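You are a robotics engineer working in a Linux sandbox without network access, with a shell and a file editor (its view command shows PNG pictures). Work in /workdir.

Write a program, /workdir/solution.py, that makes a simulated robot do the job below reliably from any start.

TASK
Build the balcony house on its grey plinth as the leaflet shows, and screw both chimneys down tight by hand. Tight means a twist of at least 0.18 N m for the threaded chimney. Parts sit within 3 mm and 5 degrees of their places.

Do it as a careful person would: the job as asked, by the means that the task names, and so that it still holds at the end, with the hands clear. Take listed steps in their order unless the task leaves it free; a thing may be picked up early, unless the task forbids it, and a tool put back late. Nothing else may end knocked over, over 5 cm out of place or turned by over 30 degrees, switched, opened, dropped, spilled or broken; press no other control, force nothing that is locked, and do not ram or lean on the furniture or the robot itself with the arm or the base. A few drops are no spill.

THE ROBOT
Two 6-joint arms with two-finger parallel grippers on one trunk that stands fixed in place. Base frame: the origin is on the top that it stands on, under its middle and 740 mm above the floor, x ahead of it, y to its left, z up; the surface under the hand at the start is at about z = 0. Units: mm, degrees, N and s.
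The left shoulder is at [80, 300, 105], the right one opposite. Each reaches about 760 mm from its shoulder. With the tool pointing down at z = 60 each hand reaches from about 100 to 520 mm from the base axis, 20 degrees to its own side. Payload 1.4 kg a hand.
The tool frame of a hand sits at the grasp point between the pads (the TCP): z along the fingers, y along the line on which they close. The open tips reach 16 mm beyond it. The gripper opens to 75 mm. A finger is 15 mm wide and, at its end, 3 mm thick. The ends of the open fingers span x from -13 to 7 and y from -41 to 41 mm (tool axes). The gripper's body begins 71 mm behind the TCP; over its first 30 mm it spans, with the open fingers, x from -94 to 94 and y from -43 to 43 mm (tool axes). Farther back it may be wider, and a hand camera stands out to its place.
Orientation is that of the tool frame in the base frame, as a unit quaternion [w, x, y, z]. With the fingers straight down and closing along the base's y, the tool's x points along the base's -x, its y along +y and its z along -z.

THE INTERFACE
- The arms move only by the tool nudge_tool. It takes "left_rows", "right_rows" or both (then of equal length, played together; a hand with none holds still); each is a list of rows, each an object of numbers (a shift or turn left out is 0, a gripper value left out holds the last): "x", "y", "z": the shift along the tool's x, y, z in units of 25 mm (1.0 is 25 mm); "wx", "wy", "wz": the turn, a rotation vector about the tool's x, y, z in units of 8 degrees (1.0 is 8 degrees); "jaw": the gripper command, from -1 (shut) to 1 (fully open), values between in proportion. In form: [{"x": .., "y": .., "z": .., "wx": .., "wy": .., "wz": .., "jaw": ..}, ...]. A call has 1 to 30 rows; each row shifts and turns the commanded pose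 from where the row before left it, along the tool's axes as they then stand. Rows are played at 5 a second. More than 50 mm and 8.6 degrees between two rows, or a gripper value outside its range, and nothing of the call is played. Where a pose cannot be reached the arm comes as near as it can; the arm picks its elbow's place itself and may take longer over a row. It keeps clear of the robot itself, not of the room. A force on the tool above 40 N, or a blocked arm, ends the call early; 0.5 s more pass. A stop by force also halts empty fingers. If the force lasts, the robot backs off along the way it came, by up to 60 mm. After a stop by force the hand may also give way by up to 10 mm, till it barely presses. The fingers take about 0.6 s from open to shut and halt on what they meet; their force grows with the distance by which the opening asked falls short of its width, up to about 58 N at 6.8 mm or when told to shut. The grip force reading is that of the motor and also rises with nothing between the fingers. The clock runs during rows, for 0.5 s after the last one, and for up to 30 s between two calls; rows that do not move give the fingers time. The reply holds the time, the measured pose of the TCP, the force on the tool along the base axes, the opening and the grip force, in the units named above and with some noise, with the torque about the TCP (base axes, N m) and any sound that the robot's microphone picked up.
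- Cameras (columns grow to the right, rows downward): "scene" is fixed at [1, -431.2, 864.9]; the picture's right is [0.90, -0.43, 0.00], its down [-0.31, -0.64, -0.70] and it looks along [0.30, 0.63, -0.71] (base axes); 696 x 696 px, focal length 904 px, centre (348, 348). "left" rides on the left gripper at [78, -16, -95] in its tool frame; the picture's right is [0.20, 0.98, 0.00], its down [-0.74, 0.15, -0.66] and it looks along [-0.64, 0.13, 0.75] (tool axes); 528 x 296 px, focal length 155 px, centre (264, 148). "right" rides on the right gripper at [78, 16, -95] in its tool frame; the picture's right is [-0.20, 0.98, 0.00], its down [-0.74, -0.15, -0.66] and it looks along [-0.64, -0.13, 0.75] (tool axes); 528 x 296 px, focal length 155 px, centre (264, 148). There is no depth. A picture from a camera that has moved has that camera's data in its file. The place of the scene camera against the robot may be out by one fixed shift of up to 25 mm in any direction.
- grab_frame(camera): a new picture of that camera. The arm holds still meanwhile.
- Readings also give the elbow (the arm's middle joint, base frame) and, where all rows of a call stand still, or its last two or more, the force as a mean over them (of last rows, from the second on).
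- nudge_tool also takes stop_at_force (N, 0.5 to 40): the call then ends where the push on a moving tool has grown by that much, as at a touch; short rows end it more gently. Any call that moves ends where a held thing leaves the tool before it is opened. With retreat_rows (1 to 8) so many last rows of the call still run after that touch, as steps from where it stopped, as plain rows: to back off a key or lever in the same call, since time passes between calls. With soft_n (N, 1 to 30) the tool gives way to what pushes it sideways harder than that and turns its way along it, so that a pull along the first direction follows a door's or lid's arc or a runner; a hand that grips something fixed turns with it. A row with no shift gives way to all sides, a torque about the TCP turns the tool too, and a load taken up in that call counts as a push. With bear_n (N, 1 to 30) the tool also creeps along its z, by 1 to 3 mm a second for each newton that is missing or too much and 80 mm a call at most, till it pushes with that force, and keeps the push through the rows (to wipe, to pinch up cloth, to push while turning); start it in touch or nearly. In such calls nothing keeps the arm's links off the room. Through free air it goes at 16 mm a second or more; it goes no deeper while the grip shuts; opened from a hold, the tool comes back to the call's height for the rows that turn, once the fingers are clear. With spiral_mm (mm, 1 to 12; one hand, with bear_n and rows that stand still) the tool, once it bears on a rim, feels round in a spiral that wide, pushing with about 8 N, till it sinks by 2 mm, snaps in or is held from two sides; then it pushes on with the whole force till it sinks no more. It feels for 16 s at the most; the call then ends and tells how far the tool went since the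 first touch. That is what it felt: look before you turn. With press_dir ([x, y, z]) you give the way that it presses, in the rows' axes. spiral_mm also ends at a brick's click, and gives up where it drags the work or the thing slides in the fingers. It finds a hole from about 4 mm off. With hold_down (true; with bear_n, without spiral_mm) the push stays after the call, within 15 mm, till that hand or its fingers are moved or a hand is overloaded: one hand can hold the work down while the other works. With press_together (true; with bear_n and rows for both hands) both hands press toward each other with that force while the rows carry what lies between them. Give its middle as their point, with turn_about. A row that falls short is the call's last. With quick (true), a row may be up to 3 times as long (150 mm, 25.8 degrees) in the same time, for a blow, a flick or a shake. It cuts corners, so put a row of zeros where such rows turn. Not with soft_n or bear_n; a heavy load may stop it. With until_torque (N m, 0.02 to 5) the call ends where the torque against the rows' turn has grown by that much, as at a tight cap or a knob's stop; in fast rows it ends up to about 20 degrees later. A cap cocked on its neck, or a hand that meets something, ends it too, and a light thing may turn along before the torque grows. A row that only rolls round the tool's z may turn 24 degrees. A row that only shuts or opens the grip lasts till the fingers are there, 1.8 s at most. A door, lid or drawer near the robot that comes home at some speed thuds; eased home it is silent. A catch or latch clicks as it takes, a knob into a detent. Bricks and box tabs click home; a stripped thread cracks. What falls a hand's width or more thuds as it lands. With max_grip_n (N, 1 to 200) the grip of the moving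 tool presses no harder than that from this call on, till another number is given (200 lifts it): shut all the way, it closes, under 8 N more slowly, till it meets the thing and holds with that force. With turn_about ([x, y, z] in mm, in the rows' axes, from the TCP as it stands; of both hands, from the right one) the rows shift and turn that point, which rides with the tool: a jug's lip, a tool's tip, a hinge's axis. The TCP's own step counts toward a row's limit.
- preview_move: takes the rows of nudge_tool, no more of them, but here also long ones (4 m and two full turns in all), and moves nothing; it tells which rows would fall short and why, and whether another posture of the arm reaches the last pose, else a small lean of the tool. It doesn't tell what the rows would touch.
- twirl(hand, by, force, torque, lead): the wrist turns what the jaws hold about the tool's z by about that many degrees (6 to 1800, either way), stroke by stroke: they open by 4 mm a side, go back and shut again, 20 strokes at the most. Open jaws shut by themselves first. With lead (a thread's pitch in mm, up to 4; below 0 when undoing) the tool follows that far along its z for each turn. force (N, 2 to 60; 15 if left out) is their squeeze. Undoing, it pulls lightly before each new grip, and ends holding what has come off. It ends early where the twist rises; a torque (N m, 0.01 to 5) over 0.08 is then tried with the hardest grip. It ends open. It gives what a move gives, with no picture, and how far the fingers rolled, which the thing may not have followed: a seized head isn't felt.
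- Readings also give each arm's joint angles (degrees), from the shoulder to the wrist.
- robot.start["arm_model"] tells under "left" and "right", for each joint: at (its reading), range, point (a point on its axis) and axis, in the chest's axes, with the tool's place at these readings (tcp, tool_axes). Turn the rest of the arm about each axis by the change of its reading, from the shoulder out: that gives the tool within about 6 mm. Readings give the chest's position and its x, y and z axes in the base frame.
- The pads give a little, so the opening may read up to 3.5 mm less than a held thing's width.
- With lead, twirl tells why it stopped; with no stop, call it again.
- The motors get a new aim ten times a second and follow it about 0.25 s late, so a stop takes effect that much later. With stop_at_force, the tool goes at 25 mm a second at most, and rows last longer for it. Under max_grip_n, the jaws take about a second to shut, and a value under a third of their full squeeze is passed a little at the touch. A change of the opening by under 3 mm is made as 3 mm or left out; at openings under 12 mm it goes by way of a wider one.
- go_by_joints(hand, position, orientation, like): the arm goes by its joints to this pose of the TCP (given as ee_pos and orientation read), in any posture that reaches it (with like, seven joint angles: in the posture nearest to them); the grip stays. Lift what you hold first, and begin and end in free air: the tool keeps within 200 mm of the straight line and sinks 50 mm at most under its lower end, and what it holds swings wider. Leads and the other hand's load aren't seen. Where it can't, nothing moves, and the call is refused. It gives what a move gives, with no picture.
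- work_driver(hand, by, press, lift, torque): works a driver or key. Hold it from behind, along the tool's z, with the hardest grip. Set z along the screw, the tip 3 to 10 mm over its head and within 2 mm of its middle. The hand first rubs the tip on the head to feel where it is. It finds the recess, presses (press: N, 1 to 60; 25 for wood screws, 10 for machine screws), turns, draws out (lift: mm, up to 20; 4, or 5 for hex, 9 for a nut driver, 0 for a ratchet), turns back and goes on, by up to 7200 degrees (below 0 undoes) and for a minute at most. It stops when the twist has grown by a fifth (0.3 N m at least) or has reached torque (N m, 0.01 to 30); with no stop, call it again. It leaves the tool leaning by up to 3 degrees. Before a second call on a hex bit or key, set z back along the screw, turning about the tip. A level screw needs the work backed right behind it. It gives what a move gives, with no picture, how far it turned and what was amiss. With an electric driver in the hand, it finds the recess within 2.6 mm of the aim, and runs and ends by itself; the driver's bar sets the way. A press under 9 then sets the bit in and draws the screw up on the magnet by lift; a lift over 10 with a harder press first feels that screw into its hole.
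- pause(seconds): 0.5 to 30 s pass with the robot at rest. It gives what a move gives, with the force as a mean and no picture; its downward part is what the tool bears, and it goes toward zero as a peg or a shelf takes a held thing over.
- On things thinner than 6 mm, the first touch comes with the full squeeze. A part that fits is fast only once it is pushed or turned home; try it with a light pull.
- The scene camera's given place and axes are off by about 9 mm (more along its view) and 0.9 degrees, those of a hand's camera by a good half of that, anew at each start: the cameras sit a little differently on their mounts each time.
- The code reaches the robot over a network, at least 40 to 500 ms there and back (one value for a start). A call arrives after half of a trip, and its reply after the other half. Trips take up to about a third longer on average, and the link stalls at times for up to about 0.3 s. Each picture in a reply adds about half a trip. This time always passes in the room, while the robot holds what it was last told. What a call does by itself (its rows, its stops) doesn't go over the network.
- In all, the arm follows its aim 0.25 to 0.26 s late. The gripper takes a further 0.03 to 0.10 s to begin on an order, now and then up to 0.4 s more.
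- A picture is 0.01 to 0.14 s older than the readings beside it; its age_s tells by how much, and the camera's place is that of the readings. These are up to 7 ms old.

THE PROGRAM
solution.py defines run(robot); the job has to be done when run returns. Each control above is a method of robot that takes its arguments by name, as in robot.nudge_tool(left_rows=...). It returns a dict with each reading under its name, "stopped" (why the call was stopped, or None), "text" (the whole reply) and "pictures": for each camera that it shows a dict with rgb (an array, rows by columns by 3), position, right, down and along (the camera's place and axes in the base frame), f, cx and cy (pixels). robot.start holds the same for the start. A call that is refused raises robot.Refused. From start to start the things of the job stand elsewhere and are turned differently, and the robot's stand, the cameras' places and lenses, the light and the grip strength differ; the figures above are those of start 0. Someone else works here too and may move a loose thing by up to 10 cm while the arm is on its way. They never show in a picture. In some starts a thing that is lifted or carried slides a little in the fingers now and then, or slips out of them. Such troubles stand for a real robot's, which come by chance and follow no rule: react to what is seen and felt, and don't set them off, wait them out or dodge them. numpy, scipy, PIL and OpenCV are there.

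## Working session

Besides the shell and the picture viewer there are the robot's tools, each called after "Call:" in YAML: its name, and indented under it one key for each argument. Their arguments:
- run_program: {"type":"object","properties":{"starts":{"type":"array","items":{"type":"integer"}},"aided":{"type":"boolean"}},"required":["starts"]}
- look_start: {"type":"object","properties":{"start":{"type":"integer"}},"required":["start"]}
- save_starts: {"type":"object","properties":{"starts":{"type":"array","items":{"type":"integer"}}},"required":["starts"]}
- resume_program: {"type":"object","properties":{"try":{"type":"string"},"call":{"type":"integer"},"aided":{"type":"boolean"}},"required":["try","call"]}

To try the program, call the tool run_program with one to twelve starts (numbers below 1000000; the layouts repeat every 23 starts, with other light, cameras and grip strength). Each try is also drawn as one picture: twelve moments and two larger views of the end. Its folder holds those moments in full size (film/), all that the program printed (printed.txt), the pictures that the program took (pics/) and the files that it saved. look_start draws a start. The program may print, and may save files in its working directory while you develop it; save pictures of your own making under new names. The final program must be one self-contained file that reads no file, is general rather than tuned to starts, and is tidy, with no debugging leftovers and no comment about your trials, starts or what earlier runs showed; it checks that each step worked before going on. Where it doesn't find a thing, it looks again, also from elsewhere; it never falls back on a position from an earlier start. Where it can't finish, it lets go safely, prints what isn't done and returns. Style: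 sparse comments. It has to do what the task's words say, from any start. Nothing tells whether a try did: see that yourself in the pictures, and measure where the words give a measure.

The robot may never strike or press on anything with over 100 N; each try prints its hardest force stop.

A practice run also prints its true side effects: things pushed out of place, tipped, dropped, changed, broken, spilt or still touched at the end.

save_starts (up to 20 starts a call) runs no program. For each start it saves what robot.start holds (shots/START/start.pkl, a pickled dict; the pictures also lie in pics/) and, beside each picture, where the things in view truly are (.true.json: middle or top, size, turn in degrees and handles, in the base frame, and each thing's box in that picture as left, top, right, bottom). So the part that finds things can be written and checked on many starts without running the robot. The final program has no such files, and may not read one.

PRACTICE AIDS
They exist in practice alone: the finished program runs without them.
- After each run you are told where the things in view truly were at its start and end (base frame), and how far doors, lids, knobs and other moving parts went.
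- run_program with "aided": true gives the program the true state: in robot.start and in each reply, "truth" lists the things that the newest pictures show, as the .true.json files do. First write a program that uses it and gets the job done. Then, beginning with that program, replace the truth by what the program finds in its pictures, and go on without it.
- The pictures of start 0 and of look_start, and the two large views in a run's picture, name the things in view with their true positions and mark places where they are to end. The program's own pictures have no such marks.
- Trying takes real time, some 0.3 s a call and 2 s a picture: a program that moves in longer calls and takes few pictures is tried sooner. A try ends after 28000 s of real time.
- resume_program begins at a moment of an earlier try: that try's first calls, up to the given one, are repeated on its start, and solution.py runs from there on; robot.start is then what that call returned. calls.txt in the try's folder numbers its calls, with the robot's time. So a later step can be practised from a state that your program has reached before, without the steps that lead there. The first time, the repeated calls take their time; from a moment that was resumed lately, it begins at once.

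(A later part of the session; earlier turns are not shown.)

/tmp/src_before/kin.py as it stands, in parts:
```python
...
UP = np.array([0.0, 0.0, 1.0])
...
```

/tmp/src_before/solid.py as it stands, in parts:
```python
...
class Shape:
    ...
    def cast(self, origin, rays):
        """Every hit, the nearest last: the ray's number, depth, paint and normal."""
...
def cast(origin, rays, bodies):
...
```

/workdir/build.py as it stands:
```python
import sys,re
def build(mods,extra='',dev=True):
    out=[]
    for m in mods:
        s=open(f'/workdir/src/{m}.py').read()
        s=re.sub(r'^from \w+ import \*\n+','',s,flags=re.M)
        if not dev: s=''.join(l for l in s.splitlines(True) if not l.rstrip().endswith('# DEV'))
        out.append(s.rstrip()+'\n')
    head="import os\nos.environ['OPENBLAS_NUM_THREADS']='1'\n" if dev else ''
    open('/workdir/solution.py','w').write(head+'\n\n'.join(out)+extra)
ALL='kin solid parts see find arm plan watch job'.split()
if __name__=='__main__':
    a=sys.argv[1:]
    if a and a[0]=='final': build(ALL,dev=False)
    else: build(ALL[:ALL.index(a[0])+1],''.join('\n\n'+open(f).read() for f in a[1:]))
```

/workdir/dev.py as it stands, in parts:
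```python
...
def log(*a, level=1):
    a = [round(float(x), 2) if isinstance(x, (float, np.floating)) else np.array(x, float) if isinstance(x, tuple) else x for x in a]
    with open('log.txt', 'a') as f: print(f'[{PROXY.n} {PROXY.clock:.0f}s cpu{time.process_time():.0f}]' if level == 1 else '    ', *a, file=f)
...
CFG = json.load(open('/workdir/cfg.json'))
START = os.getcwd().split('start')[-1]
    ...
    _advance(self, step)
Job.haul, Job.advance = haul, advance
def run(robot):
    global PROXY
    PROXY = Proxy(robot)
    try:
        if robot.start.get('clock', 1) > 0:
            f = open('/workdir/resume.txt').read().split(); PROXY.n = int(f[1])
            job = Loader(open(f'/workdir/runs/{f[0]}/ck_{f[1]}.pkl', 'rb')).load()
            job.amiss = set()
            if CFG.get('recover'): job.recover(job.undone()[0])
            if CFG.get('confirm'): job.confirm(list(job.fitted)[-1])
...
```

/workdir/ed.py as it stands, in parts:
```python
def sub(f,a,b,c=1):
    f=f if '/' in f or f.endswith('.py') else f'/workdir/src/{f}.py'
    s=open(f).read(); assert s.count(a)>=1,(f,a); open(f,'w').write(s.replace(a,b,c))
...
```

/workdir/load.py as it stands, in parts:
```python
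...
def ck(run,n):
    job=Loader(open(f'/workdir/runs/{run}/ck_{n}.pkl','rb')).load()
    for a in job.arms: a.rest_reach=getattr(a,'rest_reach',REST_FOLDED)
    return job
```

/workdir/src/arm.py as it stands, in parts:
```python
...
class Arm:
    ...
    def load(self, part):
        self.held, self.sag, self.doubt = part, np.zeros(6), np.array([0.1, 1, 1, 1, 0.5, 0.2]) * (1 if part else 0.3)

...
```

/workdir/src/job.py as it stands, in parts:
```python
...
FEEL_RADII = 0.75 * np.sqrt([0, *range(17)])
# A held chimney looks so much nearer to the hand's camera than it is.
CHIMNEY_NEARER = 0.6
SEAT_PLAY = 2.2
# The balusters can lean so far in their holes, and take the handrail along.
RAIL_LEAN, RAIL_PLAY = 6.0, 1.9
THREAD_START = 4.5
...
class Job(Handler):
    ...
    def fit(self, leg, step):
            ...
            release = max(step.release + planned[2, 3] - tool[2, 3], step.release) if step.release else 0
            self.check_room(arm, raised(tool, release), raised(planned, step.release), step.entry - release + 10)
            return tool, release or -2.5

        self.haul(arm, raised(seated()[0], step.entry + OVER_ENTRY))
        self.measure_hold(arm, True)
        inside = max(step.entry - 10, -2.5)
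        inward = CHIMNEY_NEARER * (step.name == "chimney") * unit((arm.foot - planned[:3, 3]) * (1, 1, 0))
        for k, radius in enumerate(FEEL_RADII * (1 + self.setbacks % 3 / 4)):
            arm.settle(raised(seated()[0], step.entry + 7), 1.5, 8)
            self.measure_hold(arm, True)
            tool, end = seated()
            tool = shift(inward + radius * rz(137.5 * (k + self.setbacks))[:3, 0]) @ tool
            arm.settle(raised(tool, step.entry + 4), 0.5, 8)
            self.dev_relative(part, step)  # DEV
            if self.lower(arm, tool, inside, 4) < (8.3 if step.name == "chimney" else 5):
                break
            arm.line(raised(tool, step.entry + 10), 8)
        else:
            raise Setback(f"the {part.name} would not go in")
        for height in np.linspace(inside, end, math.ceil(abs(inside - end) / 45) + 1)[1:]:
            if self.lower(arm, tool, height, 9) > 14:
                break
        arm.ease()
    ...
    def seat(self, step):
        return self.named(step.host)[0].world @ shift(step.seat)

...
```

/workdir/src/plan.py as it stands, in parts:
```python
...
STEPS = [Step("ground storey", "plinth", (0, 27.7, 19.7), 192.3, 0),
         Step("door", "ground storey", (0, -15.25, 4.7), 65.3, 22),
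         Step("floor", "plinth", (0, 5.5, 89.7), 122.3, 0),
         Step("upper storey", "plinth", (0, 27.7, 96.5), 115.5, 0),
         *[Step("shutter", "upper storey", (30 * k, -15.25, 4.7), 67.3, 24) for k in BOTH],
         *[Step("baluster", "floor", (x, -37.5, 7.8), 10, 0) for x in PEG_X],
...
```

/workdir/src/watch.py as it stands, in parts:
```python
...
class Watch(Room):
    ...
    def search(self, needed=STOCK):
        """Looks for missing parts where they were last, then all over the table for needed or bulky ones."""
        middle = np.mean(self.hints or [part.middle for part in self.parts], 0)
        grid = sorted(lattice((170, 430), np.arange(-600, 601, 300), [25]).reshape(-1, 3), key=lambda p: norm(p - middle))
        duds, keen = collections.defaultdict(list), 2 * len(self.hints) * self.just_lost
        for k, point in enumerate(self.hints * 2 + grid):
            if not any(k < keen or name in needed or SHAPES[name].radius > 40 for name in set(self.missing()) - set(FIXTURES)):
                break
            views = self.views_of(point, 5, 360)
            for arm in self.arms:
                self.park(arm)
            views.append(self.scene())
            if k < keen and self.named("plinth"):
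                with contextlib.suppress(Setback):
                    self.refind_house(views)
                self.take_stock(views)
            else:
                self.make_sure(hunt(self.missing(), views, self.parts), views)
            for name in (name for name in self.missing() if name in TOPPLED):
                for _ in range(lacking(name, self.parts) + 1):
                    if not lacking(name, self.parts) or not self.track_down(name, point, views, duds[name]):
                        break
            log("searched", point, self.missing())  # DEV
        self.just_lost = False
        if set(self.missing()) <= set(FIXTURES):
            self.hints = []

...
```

```bash
cd /workdir; sed -n 1,352p src/find.py; cat ed.py load.py
```

```text
from see import *

# ---------------------------------------------------------------- finding things

STOCK = {"plinth": 1, "roof": 1, "floor": 1, "door": 1, "shutter": 2, "door rack": 1, "peg rack": 1,
         "leaflet": 2, "upper storey": 1, "ground storey": 1, "handrail": 1, "baluster": 4, "chimney": 2}
FIXTURES = ("door rack", "peg rack", "leaflet")
SYMMETRY = {"roof": 2, "handrail": 2, "door": 2, "shutter": 2, "door rack": 2, "peg rack": 2,
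            "chimney": 8, "baluster": 24}
LOOKALIKES = [("ground storey", "upper storey"), ("door rack", "peg rack")]
PANELS = ("door", "shutter")
FRONTED = ("plinth", "ground storey", "floor", "upper storey")
FACING_ROBOT = rz(-90)
RACK_FLOOR = 6.0
SIDES_DOWN = [rx(90), ry(90), rx(-90), ry(-90), rx(180)]
TOPPLED = {"ground storey": SIDES_DOWN, "upper storey": SIDES_DOWN, "door": SIDES_DOWN[:2],
           "shutter": SIDES_DOWN[:2], "floor": [rx(188.4), rx(90)], "baluster": [rx(90)],
           "roof": [rx(221.5), rx(180), ry(90)], "handrail": [rx(90)], "chimney": [rx(85.2), rx(180)]}


def twins(name):
    """The turns that leave a part looking the same."""
    return rz(np.linspace(0, 360, SYMMETRY.get(name, 1), endpoint=False))


def bottom(name, poses):
    return (poses[..., 2, :3] @ SHAPES[name].corners.T).min(-1) + poses[..., 2, 3]


def on_table(name, poses):
    return raised(poses, -bottom(name, poses))


@functools.cache
def rests(name):
    """Poses in which a part may lie at the origin, the upright one first."""
    return on_table(name, np.array([np.eye(4), *TOPPLED.get(name, [])]))


def tipping(a, b):
    """The least turn from one direction to another, as a rotation vector."""
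    return unit(np.cross(a, b)) * np.degrees(np.arccos(np.clip((a * b).sum(-1, keepdims=True), -1, 1)))


def turned_about(point, v):
    return shift(point) @ untwist(np.concatenate([0 * v, v], -1)) @ shift(-point)


class Part(Node):
    """A thing of the kit. Its base is the height that it rests at, or None if it is propped up."""

    def __init__(self, name, T, base=0.0):
        super().__init__(T, shape=SHAPES[name])
        self.name, self.base, self.plain = name, base, False

    @property
    def racked(self):
        return self.base == RACK_FLOOR

    @property
    def upset(self):
        return bool(self.base is None or self.world[2, 2] < 0.9)

    def level(self, base):
        """The nearest pose in which the part would rest at that height."""
        T, ups = self.world, (rests(self.name)[:, None] @ twins(self.name))[..., 2, :3].reshape(-1, 3)
        T = T @ turned_about(self.shape.middle, tipping(ups[(ups @ T[2, :3]).argmax()], T[2, :3]))
        return raised(on_table(self.name, T), base)

    def off(self, T):
        return norm(apply(T, self.shape.corners) - apply(self.world, self.shape.corners)).max()

    def loosen(self, slide, swivel, rise=0.25, tilt=0.15):
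        """Sets the spread round the present pose, given along and across the table."""
        R = self.world[:3, :3] ** 2
        self.put(self.T, np.sqrt(np.square([(slide, slide, rise), (tilt, tilt, swivel)]) @ R).ravel())

    def ground(self, slide, swivel):
        """As loosen, round the pose in which the part rests."""
        if self.base is None:
            return self.loosen(slide, swivel, slide, swivel)
        self.loosen(slide, swivel)
        self.prior = self.level(self.base)

    def depth_in(self, other):
        """How deep the middles of this part's solids lie in another's."""
        p = apply(inv(other.world) @ self.world, (self.shape.low + self.shape.high) / 2)[:, None]
        return np.minimum(p - other.shape.low, other.shape.high - p).min(2).max()


def backdrop(view, rays, known):
    """How far rays go and what paint they meet, the leaflet's foot being blank."""
    depth, hit = cast(view.eye, rays, [*known, *view.robot_bodies])[:2]
    return depth, np.where((hit == PAPER) & (view.eye[2] + depth * rays[:, 2] < 22), WHITE, hit)


def sightings(view, name, known):
    """Places on the table where a picture shows a part's paint that nothing known explains."""
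    shape = SHAPES[name]
    paint, step, height = shape.paint[0], max(3.0, shape.radius / 16), 16 if name == "plinth" else shape.middle[2]
    grid = lattice(np.arange(-60, 720, step), np.arange(-860, 860, step), [height])[:, :, 0]
    uv = view.project(grid)
    mass = lookup(view.paint_maps[paint], uv) / np.float32(255) * view.within(uv)
    mass[(mass < 0.4) | (norm(grid - view.eye) > min(0.15 * shape.radius, 3.2) * view.f)] = 0
    if name.endswith("rack"):
        mass *= np.any([norm(grid - k.middle) < 130 for k in known if k.name in PANELS], 0)
    hit = backdrop(view, unit(grid[mass > 0] - view.eye), known)[1]
    mass[mass > 0] *= ~np.isin(hit, (paint, ROBOT, PAPER, STEEL))
    size = 0.3 * shape.radius / step
    peak = cv2.GaussianBlur(mass, (0, 0), size) - 0.8 * cv2.GaussianBlur(mass, (0, 0), 3 * size)
    i, j = np.nonzero((peak == cv2.dilate(peak, np.ones((int(2 * size) * 2 + 1,) * 2))) & (peak > 0.08))
    return [(peak[i[k], j[k]], grid[i[k], j[k]], view) for k in np.argsort(-peak[i, j])[:7]]


def gathered(seen, radius):
    """Joins sightings of the same place: spots with their views, the likeliest first."""
    while seen:
        peaks, spots = (np.array([s[k] for s in seen]) for k in (0, 1))
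        near = norm(spots[:, None] - spots) < radius
        group = near[(near @ peaks ** 2).argmax()]
        yield sorted((s[1:] for s, inside in zip(seen, group) if inside),
                     key=lambda s: norm(s[0] - s[1].eye) / s[1].f + 9 * (not best_views([s[1]], s[0], 1, 30)))
        seen = [s for s, inside in zip(seen, group) if not inside]


def guesses(matcher, name, spot, known):
    """The poses round a spot that suit one picture best."""
    shape, view, base = SHAPES[name], matcher.view, RACK_FLOOR * (name in PANELS)
    pixels = shape.radius * view.f / norm(spot - view.eye)
    blurs = (5.0, 2.4, 1.6) if pixels > 70 else (2.4, 1.6, 1.0) if pixels > 15 else (1.6, 1.0, 1.0)
    starts, swivel = raised(rz(np.arange(0, 360 / SYMMETRY.get(name, 1), 22.5)), base), 7
    starts = shift((spot - apply_all(starts, shape.middle[None])[:, 0]) * (1, 1, 0)) @ starts
    if name == "leaflet":
        offsets = lattice((-40, 10, 60), (-90, -30, 30, 90), [-spot[2]]).reshape(-1, 3)
        starts, swivel = shift(spot + offsets) @ FACING_ROBOT, 2.5
    found = []
    for T in starts:
        part = Part(name, T, base)
        part.loosen(min(2 + shape.radius / 7, 22), swivel)
        found.append((matcher.search([part], part, part.spread, known, blurs, 400), part))
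    found.sort(key=lambda f: -f[0])
    return [part for score, part in found[:3] if score > max(0.2, 0.75 * found[0][0])]


def rate(part, outlines, views, others, benefit=0.15):
    """Tells from 0 to 1 how well a part suits the pictures; None if they hardly show it."""
    edges, amount = agreement(outlines, part)
    if amount < 3 + part.shape.radius / 5:
        return None
    colour = colour_agreement(views, part, [k for k in others if k is not part])
    part.dbg = edges, colour, amount  # DEV
    return edges * min(1.0, benefit + colour)


def judge(part, views, known, slack=1.0):
    others = [k for k in known if k is not part]
    part.loosen(6, 6, *((6, 6) if part.base is None else (0.25 * slack ** 2, 0.15 * slack)))
    merit = rate(part, align(views, [part], [part], others), views, others)
    return 0.0 if merit is None or any(part.depth_in(k) > 3.5 for k in others) else merit


def best_views(views, point, count, rim=3):
    views = [v for v in views if v.within(v.project(point), rim)
             and cast(v.eye, unit([point - v.eye]), v.robot_bodies)[0][0] > norm(point - v.eye)]
    return sorted(views, key=lambda v: norm(point - v.eye) / v.f)[:count]


def lacking(name, known):
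    return STOCK[name] - sum(part.name == name for part in known)


def least_merit(name):
    return 0.3 if name == "leaflet" else 0.5


def best_reading(part, views, others, slack=1.0):
    """Tries a part as its lookalike and turned round; gives the merit and the best of them."""
    names = next((group for group in LOOKALIKES if part.name in group), [part.name])
    turns = [np.eye(4), rx(180)][:1 + part.upset]
    if part.name == "handrail":  # alike on both sides, and nearly so one hole along
        turns = [turns[-1 if part.world[2, 2] < 0 else 0] @ shift((x, 0, 0)) for x in (0, -PEG_PITCH, PEG_PITCH)]
    if part.name not in (*SYMMETRY, "leaflet"):
        turns += [T @ rz(180) for T in turns]
    middle, rated = part.shape.middle, []
    for name, half_turn in itertools.product(names, turns):
        option = Part(name, part.world @ shift(middle) @ half_turn @ shift(-middle), part.base)
        merit = judge(option, views, others, slack)
        amount = sum(Outline(view, option, others).weight.sum() for view in views) if len(turns) > 1 else 1
        rated.append((merit * amount ** 0.5, merit, option))
    log("reading", part.name, [np.round(r[:2], 2) for r in rated], level=2)  # DEV
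    first, second = (sorted(rated, key=lambda r: -r[0]) * 2)[:2]
    close = first is not second and second[0] > 0.75 * first[0]
    lead = paint_lead(views, first[2], second[2], others) if close else np.inf
    _, merit, best = second if lead < -1 / np.clip(len(views), 1, 3) else first
    best.plain = len(views) > 2 and abs(lead) > 1.1
    log("paint lead", lead, level=2) if close else 0  # DEV
    return merit, best


def one_hole_along(part, views, known):
    """Whether this is the handrail, and the pictures show it a hole's distance from where it is thought to be."""
    if part.name != "handrail":
        return False
    others = [k for k in known if k is not part]
    shifted = [Part(part.name, part.world @ shift((k * PEG_PITCH, 0, 0))) for k in BOTH]
    log("one hole", [round(paint_lead(views, option, part, others), 2) for option in shifted])  # DEV
    return any(paint_lead(views, option, part, others) > 0.4 for option in shifted)


def at_rest(merit, part, views, others):
    """Takes a part as lying flat on the table or standing in its rack, if that suits the pictures as well."""
    for base in (RACK_FLOOR, 0.0) if part.name in PANELS and part.world[2, 2] > 0.9 else (0.0,):
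        flat = Part(part.name, part.level(base), base)
        gap, flat.plain = part.off(flat.T), part.plain
        if gap < 2 or gap < 9 and judge(flat, views, others) > 0.92 * merit:
            return flat
    return part


def hunt(names, views, known, slack=1.0):
    """Adds to the known parts, and gives, the upright ones of these kinds that one view shows and others bear out."""
    seen, count = {name: [] for name in names if lacking(name, known)}, len(known)
    for view, name in itertools.product(views, seen):
        seen[name] += sightings(view, name, known)
    for name, shape in ((name, SHAPES[name]) for name in seen):
        for group in itertools.islice(gathered(seen[name], 8 + shape.radius / 2), lacking(name, known) + 3):
            for spot, view in group[:2 * bool(lacking(name, known))]:
                matcher, some = Matcher(view, shape.paint[0]), list(dict.fromkeys([view] + best_views(views, spot, 5)))
                rated = [(judge(part, some[:3], known, slack), part) for part in guesses(matcher, name, spot, known)]
                merit, part = max(rated, key=lambda r: r[0], default=(0, None))
                if merit > 0.6 * least_merit(name):
                    merit, part = best_reading(part, some, known, slack)
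                log("hunt", name, spot, len(group), merit, level=2)  # DEV
                if merit > least_merit(name) and lacking(part.name, known):
                    known.append(part)
                    break
    return known[count:]


# ---------------------------------------------------------------- finding a fallen part, however it lies

SKETCH_POINTS = 72


@functools.cache
def sketches(name):
    """A part's edges as seen from all round: the directions, and for each the points, tangents, weights and inner sides."""
    part, k = Part(name, shift(300 * UP)), np.arange(140)
    cameras = shift(part.middle) @ rz(137.5 * k) @ ry(np.degrees(np.arccos(1 - (k + 0.5) / 70))) @ shift(-330 * UP)
    picture, rows = dict(rgb=np.zeros((200, 200, 3)), f=2200 / part.shape.radius ** 0.5, cx=100, cy=100), []
    for camera in cameras:
        o = Outline(View(picture, Node(camera)), part)
        some = np.resize(np.argsort(-o.weight * RANDOM.uniform(0.3, 1, len(o.weight))), SKETCH_POINTS)
        rows.append(np.c_[o.points, o.along, o.weight, o.inward][some].T)
    return -cameras[:, :3, 2], np.float32(rows)


class Clues:
    """What one picture shows of a missing part round a point: edges, and paint that nothing known explains."""

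    def __init__(self, view, name, point, known):
        self.view, self.name, self.scale = view, name, view.f / norm(point - view.eye)
        uv = lattice(*(np.arange(1.5, n, 3) for n in view.size)).swapaxes(0, 1)
        depth, hit = (cv2.resize(np.float32(a).reshape(uv.shape[:2]), view.size, interpolation=cv2.INTER_NEAREST)
                      for a in backdrop(view, view.rays(uv.reshape(-1, 2)), known))
        areas = [view.paint_maps[paint] / np.float32(255) * cv2.erode(np.float32(~np.isin(hit, (paint, ROBOT, PAPER))), None)
                 for paint in dict.fromkeys(SHAPES[name].paint) if paint != DARK]
        self.area, self.depth = sum(areas), depth
        self.field = cv2.merge([view.grain, *(cv2.Sobel(areas[0], -1, *d, scale=0.4) for d in ((1, 0), (0, 1)))])

    def votes(self, points):
        uv = self.view.project(points)
        shown = self.view.within(uv) & (norm(points - self.view.eye) < lookup(self.depth, uv, cv2.INTER_NEAREST) + 5)
        return np.array([lookup(self.area, uv) * shown, shown])

    def scores(self, poses, blur, count):
        """For each pose, the sums of edges met, of paint met and of edges in sight."""
        view, blur, out = self.view, max(1.0, blur * self.scale), []
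        field = cv2.GaussianBlur(self.field, (0, 0), blur) * blur
        directions, drawings = sketches(self.name)
        middle = np.float32(SHAPES[self.name].middle)[:, None]
        for C in np.array_split(np.float32(inv(view.node.world) @ poses), len(poses) // 1500 + 1):
            drawing = drawings[((inv(C)[:, :3, 3] - middle.T) @ directions.T).argmax(1), :, :count]
            p, t = C[:, :3, :3] @ drawing[:, :3] + C[:, :3, 3:], C[:, :3, :3] @ drawing[:, 3:6]
            inner = 0.65 * p + 0.35 * (C[:, :3, :3] @ middle + C[:, :3, 3:])
            x, within = (c[:, :2] / np.maximum(c[:, 2:], 1) for c in (p, inner))
            uv, within = (c.swapaxes(1, 2) * np.float32(view.f) + np.float32(view.centre) for c in (x, within))
            du, dv = (t[:, :2] - x * t[:, 2:]).swapaxes(0, 1)
            found, length = lookup(field, uv), du * du + dv * dv + 1e-6
            edges = ((found[..., 0] * (dv * dv - du * du) - 2 * found[..., 1] * du * dv) / length
                     + (found[..., 3] * du - found[..., 2] * dv) * drawing[:, 7] / np.sqrt(length))
            shown = view.within(uv) & (np.sqrt((p * p).sum(1)) < lookup(self.depth, uv, cv2.INTER_NEAREST) + 5)
            weight = drawing[:, 6] * shown / drawing[:, 6].sum(1, keepdims=True)
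            out.append([(weight * value).sum(1) for value in (edges, lookup(self.area, within), 1)])
        return np.concatenate(out, 1)


def scatter(name, point, clues, known, duds, count=30000):
    """Random poses lying on whatever is under them, most of them where the pictures show stray paint."""
    shape, cell = SHAPES[name], 4.0
    span = np.arange(-280, 281, cell)
    grid, above = lattice(span, span, [0])[:, :, 0] + point * (1, 1, 0), point + 9000 * UP
    rays = unit(grid - above)
    relief = (above[2] + rays[..., 2] * cast(above, rays.reshape(-1, 3), known)[0].reshape(len(span), -1)).clip(0)
    odds = 0
    for height in {round(h / 8) * 8 for h in apply_all(rests(name), shape.middle[None])[:, 0, 2]}:
        paint, shown = sum(clue.votes(grid + (relief + height)[..., None] * UP) for clue in clues)
        odds = np.maximum(odds, paint / (shown + 1))
    odds = odds * (abs(grid[..., :2] - (310, 0)) < (370, 850)).all(2)
    for dud in duds:
        odds = odds * (norm(grid - dud * (1, 1, 0)) > 10 + shape.radius / 2)
    odds = (odds ** 3 * np.exp(-(norm(grid - point) / 200) ** 2)).ravel() + 1e-9
    spots = grid.reshape(-1, 3)[RANDOM.choice(len(odds), count, p=odds / odds.sum())]
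    spots += RANDOM.normal(size=(count, 3)) * (1, 1, 0) * (2 + shape.radius / 8)
    tilts = RANDOM.normal(size=(count, 3)) * RANDOM.choice((0, 0, 0, 10, 25, 70), (count, 1))
    poses = rz(RANDOM.uniform(0, 360, count)) @ RANDOM.choice(rests(name), count) @ turned_about(shape.middle, tilts)
    poses = on_table(name, shift(spots - apply_all(poses, shape.middle[None])[:, 0]) @ poses)
    lift = np.zeros(count)
    for corner in sketches(name)[1][::3, :3, 0]:
        p = poses[:, :3, :3] @ corner + poses[:, :3, 3]
        i, j = np.rint((p - grid[0, 0])[:, :2].T / cell).astype(int).clip(0, len(span) - 1)
        lift = np.maximum(lift, relief[i, j] - p[:, 2])
    return raised(poses, lift * (np.arange(count) % 4 > 0))


def locate(name, point, views, known, duds=(), guess=None):
    """The pose round a point that suits all the pictures best: its merit and the part."""
    shape, clues = SHAPES[name], [Clues(view, name, point, known) for view in views]

    def score(poses, blur, count):
        edges, paint, shown = sum(clue.scores(poses.reshape(-1, 4, 4), blur, count) for clue in clues)
        return (edges / (shown + 1) * (0.25 + paint / (shown + 0.5))).reshape(poses.shape[:-2])

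    poses, size = scatter(name, point, clues, known, duds), 1.5 + shape.radius / 9
    scores = score(poses, size, 30)
    for keep, tries, share in ((250, 24, 1), (120, 30, 0.85), (60, 50, 0.7), (30, 70, 0.5), (16, 90, 0.35), (10, 120, 0.25)):
        poses, blur = poses[np.argsort(-scores)[:keep]], share * size
        steps = RANDOM.normal(size=(2, keep, tries, 3)) * np.linspace(0, blur, tries)[:, None]
        poses = shift(steps[0]) @ poses[:, None] @ turned_about(shape.middle, steps[1] * 85 / shape.radius)
        scores = score(poses, blur, SKETCH_POINTS)
        poses, scores = poses[np.arange(keep), scores.argmax(1)], scores.max(1)
    rated = []
    for part in [Part(name, T, None) for T in poses[np.argsort(-scores)]] + [guess] * bool(guess):
        if part is guess or len(rated) < 3 and all(norm(part.middle - other.middle) > 4 for _, other in rated):
            near = best_views(views, part.middle, 7)
            merit, part = best_reading(part, near, known)
            rated.append((float(merit * min(1, len(near) / 3 + 0.1)), part))
    log("locate", name, np.sort(scores)[::-3], [(round(m, 2), p.middle.round()) for m, p in rated], level=2)  # DEV
    return max(rated, key=lambda r: r[0])
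def log(*a, level=1): pass  # DEV
def snap(*a): pass  # DEV
def record(*a): pass  # DEV
def sub(f,a,b,c=1):
    f=f if '/' in f or f.endswith('.py') else f'/workdir/src/{f}.py'
    s=open(f).read(); assert s.count(a)>=1,(f,a); open(f,'w').write(s.replace(a,b,c))
def swap(f,start,end,new):
    f=f if '/' in f or f.endswith('.py') else f'/workdir/src/{f}.py'
    s=open(f).read(); i=s.index(start); j=s.index(end,i+len(start)) if end else len(s); open(f,'w').write(s[:i]+new+s[j:])
import sys,os,re; sys.path.insert(0,'/workdir')
import build
exec(''.join(re.sub(r'^from \w+ import \*\n+','',open(f'/workdir/src/{m}.py').read(),flags=8)+'\n' for m in build.ALL)+open('/workdir/dev.py').read())
def log(*a,**k): pass
def ck(run,n):
    job=Loader(open(f'/workdir/runs/{run}/ck_{n}.pkl','rb')).load()
    for a in job.arms: a.rest_reach=getattr(a,'rest_reach',REST_FOLDED)
    return job
```

```bash
cd /workdir; grep -n -A16 "^def cast" src/solid.py; python - <<'E'
from ed import *
sub('job','''CHIMNEY_NEARER = 0.6
''','''CHIMNEY_NEARER = 0.6
# On its thread a chimney stops less than this short of the aim; on the rod's tip it stops higher.
CHIMNEY_SHORT = 7.6
''')
sub('job','''        for k, radius in enumerate(FEEL_RADII''','''        leeway = CHIMNEY_SHORT + 0.2 * min(self.setbacks, 4) if step.name == "chimney" else 5
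        for k, radius in enumerate(FEEL_RADII''')
sub('job','''< (8.3 if step.name == "chimney" else 5):''','''< leeway:''')
sub('watch','''        """Looks for missing parts where they were last, then all over the table for needed or bulky ones."""
''','''        """Looks low and high for missing parts where they were last, then all over the table for needed or bulky ones."""
        tops = [hint + max(0, 500 - cast(hint + 475 * UP, -UP[None], self.parts)[0][0]) * UP for hint in self.hints]
        likely = self.hints + [top for top in tops if top[2] > 100] + self.hints
''')
sub('watch','''2 * len(self.hints) * self.just_lost
        for k, point in enumerate(self.hints * 2 + grid):''','''len(likely) * self.just_lost
        for k, point in enumerate(likely + grid):''')
sub('dev.py','''Job.haul, Job.advance = haul, advance
''','''Job.haul, Job.advance = haul, advance
_fit = Job.fit
def fit(self, leg, step):
    off = CFG.get('beside', {}).get(START); self.dev_beside = getattr(self, 'dev_beside', 0)
    if off and step is STEPS[off[0]] and not self.dev_beside:
        self.dev_beside = 1; log('INJECT beside', off)
        step = step._replace(seat=tuple(np.add(step.seat, off[1:])))
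    _fit(self, leg, step)
Job.fit = fit
''')
E
grep -n "^STEPS" -A8 src/plan.py; grep -n "^BOTH\|^UP" src/*.py
python - <<'E'
exec(open('/workdir/load.py').read())
import glob
n=sorted(int(f.split('_')[-1][:-4]) for f in glob.glob('/workdir/runs/044_start191/ck_*.pkl'))[-3]
job=ck('044_start191',n)
for hint in (job.seat(STEPS[-1])[:3,3]*(1,1,0)+25*UP, np.array([200,0,25.]), job.seat(STEPS[7])[:3,3]*(1,1,0)+25*UP):
    print(hint + max(0, 500 - cast(hint + 475 * UP, -UP[None], job.parts)[0][0]) * UP)
print([(i,s.name,s.seat) for i,s in enumerate(STEPS)][-2:])
E
```

```text
112:def cast(origin, rays, bodies):
113-    depth, paint = np.full(len(rays), 1e5), np.zeros(len(rays), int)
114-    normal, which = np.zeros((len(rays), 3)), np.full(len(rays), -1)
115-    for k, body in enumerate(bodies):
116-        W = body.world
117-        to = apply(W, body.shape.middle) - origin
118-        clear = to @ to - body.shape.radius ** 2
119-        near = np.nonzero(rays @ to > (math.sqrt(clear) if clear > 0 else -np.inf))[0]
120-        if len(near):
121-            i, d, p, n = body.shape.cast((origin - W[:3, 3]) @ W[:3, :3], rays[near] @ W[:3, :3])
122-            first = d < depth[near[i]]
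123-            i = near[i][first]
124-            depth[i], paint[i], normal[i], which[i] = d[first], p[first], n[first] @ W[:3, :3].T, k
125-    return depth, paint, normal, which
71:STEPS = [Step("ground storey", "plinth", (0, 27.7, 19.7), 192.3, 0),
72-         Step("door", "ground storey", (0, -15.25, 4.7), 65.3, 22),
73-         Step("floor", "plinth", (0, 5.5, 89.7), 122.3, 0),
74-         Step("upper storey", "plinth", (0, 27.7, 96.5), 115.5, 0),
75-         *[Step("shutter", "upper storey", (30 * k, -15.25, 4.7), 67.3, 24) for k in BOTH],
76-         *[Step("baluster", "floor", (x, -37.5, 7.8), 10, 0) for x in PEG_X],
77-         Step("handrail", "floor", (0, -37.5, 39.8), 7.4, 0),
78-         Step("roof", "plinth", (0, 28, 168.5), 43.5, 0),
79-         *[Step("chimney", "plinth", (45 * k, 28, 204.5), 7.5, 0) for k in BOTH]]
src/kin.py:17:BOTH = (-1, 1)
src/kin.py:18:UP = np.array([0.0, 0.0, 1.0])
src/kin.py:21:UPPER, FORE, FORE_BEND, WRIST = 264.0, 252.24, 13.76, 74.05
[ 428.36 -164.03  262.61]
[200.   0.  25.]
[ 351.27 -206.98  164.92]
[(12, 'chimney', (-45, 28, 204.5)), (13, 'chimney', (45, 28, 204.5))]
```

```bash
cd /workdir; echo '{"clock":4000,"beside":{"214":[13,5.5,0,0],"224":[12,5.5,0,0],"225":[13,20,0,0],"226":[12,22,0,0],"227":[13,-5.5,0,0],"228":[12,6,0,0]}}' > cfg.json; python build.py job dev.py; python -c "import ast;ast.parse(open('solution.py').read())"
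```

```text
(no output)
```

Call:
run_program:
  starts: [214,224,225,226,227,228]
  aided: true

```text
start 214: the program ran to its end; ended at 1698 s after 1056 calls; force stops 0; side effects: none; picture: runs/047_start214/film.png
truly, at the start (base frame, mm): house plinth middle [378.0, -181.0, 106.0], turned 27.0 degrees; ground storey middle [237.0, 196.0, 35.0], turned 60.0 degrees; balcony floor middle [318.0, 7.0, 9.0], turned -90.0 degrees; upper storey middle [497.0, 75.0, 36.0], turned -177.0 degrees; tiled roof middle [379.0, 269.0, 18.0], turned 86.0 degrees; house door middle [430.0, -405.0, 38.0], turned -90.0 degrees; balcony shutter middle [430.0, -347.0, 38.0], turned -90.0 degrees; balcony shutter middle [430.0, -463.0, 38.0], turned -90.0 degrees; baluster middle [481.0, -514.0, 20.0], turned -62.0 degrees; baluster middle [225.0, -283.0, 20.0], turned -136.0 degrees; baluster middle [473.0, -359.0, 20.0], turned -126.0 degrees; baluster middle [556.0, -498.0, 20.0], turned 82.0 degrees; handrail middle [162.0, -131.0, 6.0], turned -78.0 degrees; threaded chimney middle [239.0, -149.0, 15.0], turned -106.0 degrees; threaded chimney middle [284.0, -338.0, 15.0], turned -21.0 degrees; lacquer tin middle [490.0, 345.0, 31.0], turned -90.0 degrees
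truly, at the end (base frame, mm): house plinth middle [384.0, -180.0, 106.0], turned -17.0 degrees; ground storey middle [393.0, -153.0, 55.0], turned -17.0 degrees; balcony floor middle [385.0, -174.0, 99.0], turned -18.0 degrees; upper storey middle [392.0, -152.0, 133.0], turned -17.0 degrees; tiled roof middle [392.0, -152.0, 187.0], turned -17.0 degrees; house door middle [388.0, -167.0, 57.0], turned -17.0 degrees; balcony shutter middle [360.0, -158.0, 133.0], turned -17.0 degrees; balcony shutter middle [416.0, -176.0, 133.0], turned -17.0 degrees; baluster middle [391.0, -215.0, 118.0], turned -31.0 degrees; baluster middle [322.0, -194.0, 118.0], turned 156.0 degrees; baluster middle [357.0, -204.0, 118.0], turned -112.0 degrees; baluster middle [426.0, -225.0, 118.0], turned 83.0 degrees; handrail middle [374.0, -209.0, 135.0], turned 163.0 degrees; threaded chimney middle [349.0, -140.0, 220.0], turned -106.0 degrees; threaded chimney middle [435.0, -166.0, 220.0], turned -111.0 degrees; bus bonnet middle [222.0, -605.0, 14.0], turned -90.0 degrees
Setback: the upper storey slipped out of the fingers
Setback: the chimney would not go in
The house is built and both chimneys are tight.

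start 224: the program ran to its end; ended at 2144 s after 1341 calls; force stops 0; side effects: none; picture: runs/047_start224/film.png
truly, at the start (base frame, mm): house plinth middle [385.0, 102.0, 106.0], turned -92.0 degrees; ground storey middle [271.0, 468.0, 35.0], turned 158.0 degrees; balcony floor middle [307.0, 310.0, 9.0], turned -93.0 degrees; upper storey middle [471.0, 292.0, 36.0], turned -90.0 degrees; tiled roof middle [593.0, 463.0, 18.0], turned 164.0 degrees; house door middle [430.0, -105.0, 38.0], turned -90.0 degrees; balcony shutter middle [430.0, -47.0, 38.0], turned -90.0 degrees; balcony shutter middle [430.0, -163.0, 38.0], turned -90.0 degrees; baluster middle [498.0, -207.0, 20.0], turned -130.0 degrees; baluster middle [278.0, 138.0, 20.0], turned 19.0 degrees; baluster middle [491.0, 112.0, 20.0], turned 45.0 degrees; baluster middle [473.0, -4.0, 20.0], turned 87.0 degrees; handrail middle [396.0, 290.0, 6.0], turned 84.0 degrees; threaded chimney middle [191.0, 25.0, 15.0], turned 91.0 degrees; bus roof middle [380.0, -305.0, 13.0], turned 0.0 degrees; bus bumper middle [407.0, -386.0, 7.0], turned -90.0 degrees
truly, at the end (base frame, mm): house plinth middle [318.0, 93.0, 106.0], turned -81.0 degrees; ground storey middle [345.0, 96.0, 55.0], turned -81.0 degrees; balcony floor middle [324.0, 93.0, 99.0], turned -82.0 degrees; upper storey middle [345.0, 96.0, 133.0], turned -81.0 degrees; tiled roof middle [347.0, 96.0, 187.0], turned 99.0 degrees; house door middle [330.0, 93.0, 57.0], turned -81.0 degrees; balcony shutter middle [325.0, 124.0, 133.0], turned -81.0 degrees; balcony shutter middle [335.0, 64.0, 133.0], turned -81.0 degrees; baluster middle [295.0, 34.0, 118.0], turned -51.0 degrees; baluster middle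 [289.0, 70.0, 118.0], turned -138.0 degrees; baluster middle [279.0, 140.0, 118.0], turned 21.0 degrees; baluster middle [285.0, 105.0, 118.0], turned 93.0 degrees; handrail middle [287.0, 87.0, 135.0], turned -82.0 degrees; threaded chimney middle [339.0, 141.0, 220.0], turned -169.0 degrees; threaded chimney middle [352.0, 52.0, 220.0], turned 100.0 degrees; bus chassis middle [215.0, -580.0, 19.0], turned -90.0 degrees
Setback: the floor is not where it was
Setback: the chimney would not go in
The house is built and both chimneys are tight.

start 225: the program ran to its end; ended at 1578 s after 1009 calls; force stops 0; side effects: none; picture: runs/047_start225/film.png
truly, at the start (base frame, mm): house plinth middle [353.0, 82.0, 106.0], turned -71.0 degrees; ground storey middle [180.0, 473.0, 35.0], turned 131.0 degrees; balcony floor middle [313.0, 306.0, 9.0], turned 18.0 degrees; upper storey middle [513.0, 414.0, 36.0], turned 27.0 degrees; tiled roof middle [359.0, 522.0, 18.0], turned 77.0 degrees; house door middle [430.0, -105.0, 38.0], turned -90.0 degrees; balcony shutter middle [430.0, -47.0, 38.0], turned -90.0 degrees; balcony shutter middle [430.0, -163.0, 38.0], turned -90.0 degrees; baluster middle [341.0, 212.0, 20.0], turned -137.0 degrees; baluster middle [205.0, 167.0, 20.0], turned -24.0 degrees; baluster middle [243.0, 47.0, 20.0], turned 88.0 degrees; baluster middle [253.0, -158.0, 20.0], turned -77.0 degrees; handrail middle [486.0, 241.0, 6.0], turned -90.0 degrees; threaded chimney middle [198.0, 96.0, 15.0], turned 52.0 degrees; threaded chimney middle [148.0, 85.0, 15.0], turned 82.0 degrees; bus roof middle [380.0, -305.0, 13.0], turned 0.0 degrees
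truly, at the end (base frame, mm): house plinth middle [353.0, 82.0, 106.0], turned -71.0 degrees; ground storey middle [380.0, 90.0, 55.0], turned -71.0 degrees; balcony floor middle [357.0, 84.0, 99.0], turned -71.0 degrees; upper storey middle [380.0, 90.0, 133.0], turned -71.0 degrees; tiled roof middle [380.0, 92.0, 187.0], turned -71.0 degrees; house door middle [365.0, 85.0, 57.0], turned -71.0 degrees; balcony shutter middle [356.0, 113.0, 133.0], turned -71.0 degrees; balcony shutter middle [375.0, 57.0, 133.0], turned -72.0 degrees; baluster middle [305.0, 123.0, 118.0], turned -132.0 degrees; baluster middle [328.0, 55.0, 118.0], turned -78.0 degrees; baluster middle [316.0, 90.0, 118.0], turned 91.0 degrees; baluster middle [339.0, 21.0, 118.0], turned -71.0 degrees; handrail middle [322.0, 72.0, 135.0], turned -71.0 degrees; threaded chimney middle [365.0, 134.0, 220.0], turned 26.0 degrees; threaded chimney middle [394.0, 48.0, 220.0], turned 153.0 degrees; bus chassis middle [215.0, -580.0, 19.0], turned -90.0 degrees
Setback: the chimney is not in its place
Setback: the chimney is not to be found
The house is built and both chimneys are tight.

start 226: the program ran to its end; ended at 1953 s after 1051 calls; force stops 0; side effects: none; picture: runs/047_start226/film.png
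truly, at the start (base frame, mm): house plinth middle [445.0, -217.0, 106.0], turned -108.0 degrees; ground storey middle [273.0, 269.0, 35.0], turned 137.0 degrees; balcony floor middle [266.0, -21.0, 9.0], turned -97.0 degrees; upper storey middle [479.0, -11.0, 36.0], turned 70.0 degrees; tiled roof middle [525.0, 189.0, 18.0], turned 152.0 degrees; house door middle [430.0, -405.0, 38.0], turned -90.0 degrees; balcony shutter middle [430.0, -347.0, 38.0], turned -90.0 degrees; balcony shutter middle [430.0, -463.0, 38.0], turned -90.0 degrees; baluster middle [224.0, -509.0, 20.0], turned -92.0 degrees; baluster middle [308.0, -326.0, 20.0], turned 136.0 degrees; baluster middle [394.0, -520.0, 20.0], turned 128.0 degrees; baluster middle [512.0, -397.0, 20.0], turned 162.0 degrees; handrail middle [374.0, 3.0, 6.0], turned -84.0 degrees; threaded chimney middle [276.0, -185.0, 15.0], turned 98.0 degrees; threaded chimney middle [242.0, -371.0, 15.0], turned -32.0 degrees; bus bonnet middle [222.0, -605.0, 14.0], turned -90.0 degrees
truly, at the end (base frame, mm): house plinth middle [406.0, -201.0, 106.0], turned -128.0 degrees; ground storey middle [428.0, -217.0, 55.0], turned -128.0 degrees; balcony floor middle [410.0, -204.0, 99.0], turned -128.0 degrees; upper storey middle [429.0, -217.0, 133.0], turned -128.0 degrees; tiled roof middle [428.0, -217.0, 187.0], turned 52.0 degrees; house door middle [416.0, -207.0, 57.0], turned -128.0 degrees; balcony shutter middle [436.0, -184.0, 133.0], turned -128.0 degrees; balcony shutter middle [398.0, -231.0, 133.0], turned -128.0 degrees; baluster middle [348.0, -224.0, 118.0], turned -21.0 degrees; baluster middle [414.0, -139.0, 118.0], turned 39.0 degrees; baluster middle [370.0, -195.0, 118.0], turned -156.0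 degrees; baluster middle [392.0, -167.0, 118.0], turned -146.0 degrees; handrail middle [381.0, -181.0, 135.0], turned -128.0 degrees; threaded chimney middle [401.0, -253.0, 220.0], turned 142.0 degrees; threaded chimney middle [456.0, -182.0, 220.0], turned -81.0 degrees; bus bonnet middle [222.0, -605.0, 14.0], turned -90.0 degrees
Setback: the chimney is not in its place
Setback: the chimney is not to be found
The house is built and both chimneys are tight.

start 227: the program ran to its end; ended at 1336 s after 1004 calls; force stops 0; side effects: none; picture: runs/047_start227/film.png
truly, at the start (base frame, mm): house plinth middle [402.0, 219.0, 106.0], turned -93.0 degrees; ground storey middle [279.0, 659.0, 35.0], turned -66.0 degrees; balcony floor middle [216.0, 393.0, 9.0], turned 98.0 degrees; upper storey middle [418.0, 444.0, 36.0], turned 27.0 degrees; tiled roof middle [531.0, 576.0, 18.0], turned 3.0 degrees; house door middle [430.0, -5.0, 38.0], turned -90.0 degrees; balcony shutter middle [430.0, 53.0, 38.0], turned -90.0 degrees; balcony shutter middle [430.0, -63.0, 38.0], turned -90.0 degrees; baluster middle [273.0, 182.0, 20.0], turned -117.0 degrees; baluster middle [235.0, 161.0, 20.0], turned -60.0 degrees; baluster middle [272.0, 75.0, 20.0], turned 136.0 degrees; baluster middle [502.0, -38.0, 20.0], turned 71.0 degrees; handrail middle [500.0, 222.0, 6.0], turned 82.0 degrees; threaded chimney middle [297.0, 266.0, 15.0], turned -108.0 degrees; threaded chimney middle [248.0, 20.0, 15.0], turned 105.0 degrees; bus bumper middle [407.0, -286.0, 7.0], turned -90.0 degrees
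truly, at the end (base frame, mm): house plinth middle [407.0, 214.0, 106.0], turned -157.0 degrees; ground storey middle [417.0, 188.0, 55.0], turned -158.0 degrees; balcony floor middle [409.0, 208.0, 99.0], turned -157.0 degrees; upper storey middle [418.0, 188.0, 133.0], turned -157.0 degrees; tiled roof middle [418.0, 189.0, 187.0], turned 23.0 degrees; house door middle [412.0, 202.0, 57.0], turned -158.0 degrees; balcony shutter middle [438.0, 214.0, 133.0], turned -157.0 degrees; balcony shutter middle [384.0, 191.0, 133.0], turned -157.0 degrees; baluster middle [444.0, 263.0, 118.0], turned -47.0 degrees; baluster middle [410.0, 250.0, 118.0], turned -29.0 degrees; baluster middle [377.0, 235.0, 118.0], turned -157.0 degrees; baluster middle [345.0, 222.0, 118.0], turned 132.0 degrees; handrail middle [394.0, 242.0, 135.0], turned -157.0 degrees; threaded chimney middle [460.0, 206.0, 220.0], turned -105.0 degrees; threaded chimney middle [377.0, 170.0, 220.0], turned 151.0 degrees; bus chassis middle [215.0, -480.0, 19.0], turned -90.0 degrees
Setback: a part has been moved
Setback: the upper storey is not where it was
Setback: the chimney would not go in
The house is built and both chimneys are tight.

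start 228: the program ran to its end; ended at 1208 s after 927 calls; force stops 0; side effects: none; picture: runs/047_start228/film.png
truly, at the start (base frame, mm): house plinth middle [413.0, 201.0, 106.0], turned -176.0 degrees; ground storey middle [199.0, 516.0, 35.0], turned 80.0 degrees; balcony floor middle [376.0, 398.0, 9.0], turned -87.0 degrees; upper storey middle [547.0, 550.0, 36.0], turned 112.0 degrees; tiled roof middle [391.0, 596.0, 18.0], turned 111.0 degrees; house door middle [430.0, -5.0, 38.0], turned -90.0 degrees; balcony shutter middle [430.0, 53.0, 38.0], turned -90.0 degrees; balcony shutter middle [430.0, -63.0, 38.0], turned -90.0 degrees; baluster middle [293.0, 12.0, 20.0], turned -14.0 degrees; baluster middle [482.0, 82.0, 20.0], turned 43.0 degrees; baluster middle [349.0, -130.0, 20.0], turned -22.0 degrees; baluster middle [455.0, -109.0, 20.0], turned -92.0 degrees; handrail middle [169.0, 228.0, 6.0], turned 86.0 degrees; threaded chimney middle [289.0, 289.0, 15.0], turned -142.0 degrees; threaded chimney middle [245.0, 195.0, 15.0], turned -22.0 degrees; bus bumper middle [407.0, -286.0, 7.0], turned -90.0 degrees
truly, at the end (base frame, mm): house plinth middle [395.0, 196.0, 106.0], turned -162.0 degrees; ground storey middle [403.0, 169.0, 55.0], turned -162.0 degrees; balcony floor middle [396.0, 191.0, 99.0], turned -163.0 degrees; upper storey middle [403.0, 170.0, 133.0], turned -163.0 degrees; tiled roof middle [403.0, 170.0, 187.0], turned 18.0 degrees; house door middle [398.0, 184.0, 57.0], turned -162.0 degrees; balcony shutter middle [428.0, 194.0, 133.0], turned -163.0 degrees; balcony shutter middle [370.0, 176.0, 133.0], turned -163.0 degrees; baluster middle [403.0, 232.0, 118.0], turned -104.0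 degrees; baluster middle [437.0, 243.0, 118.0], turned 47.0 degrees; baluster middle [334.0, 211.0, 118.0], turned 51.0 degrees; baluster middle [369.0, 222.0, 118.0], turned -40.0 degrees; handrail middle [386.0, 227.0, 135.0], turned -163.0 degrees; threaded chimney middle [446.0, 183.0, 220.0], turned -118.0 degrees; threaded chimney middle [360.0, 155.0, 220.0], turned 14.0 degrees
Setback: the upper storey has slid in the fingers, or its place has moved
The house is built and both chimneys are tight.
```

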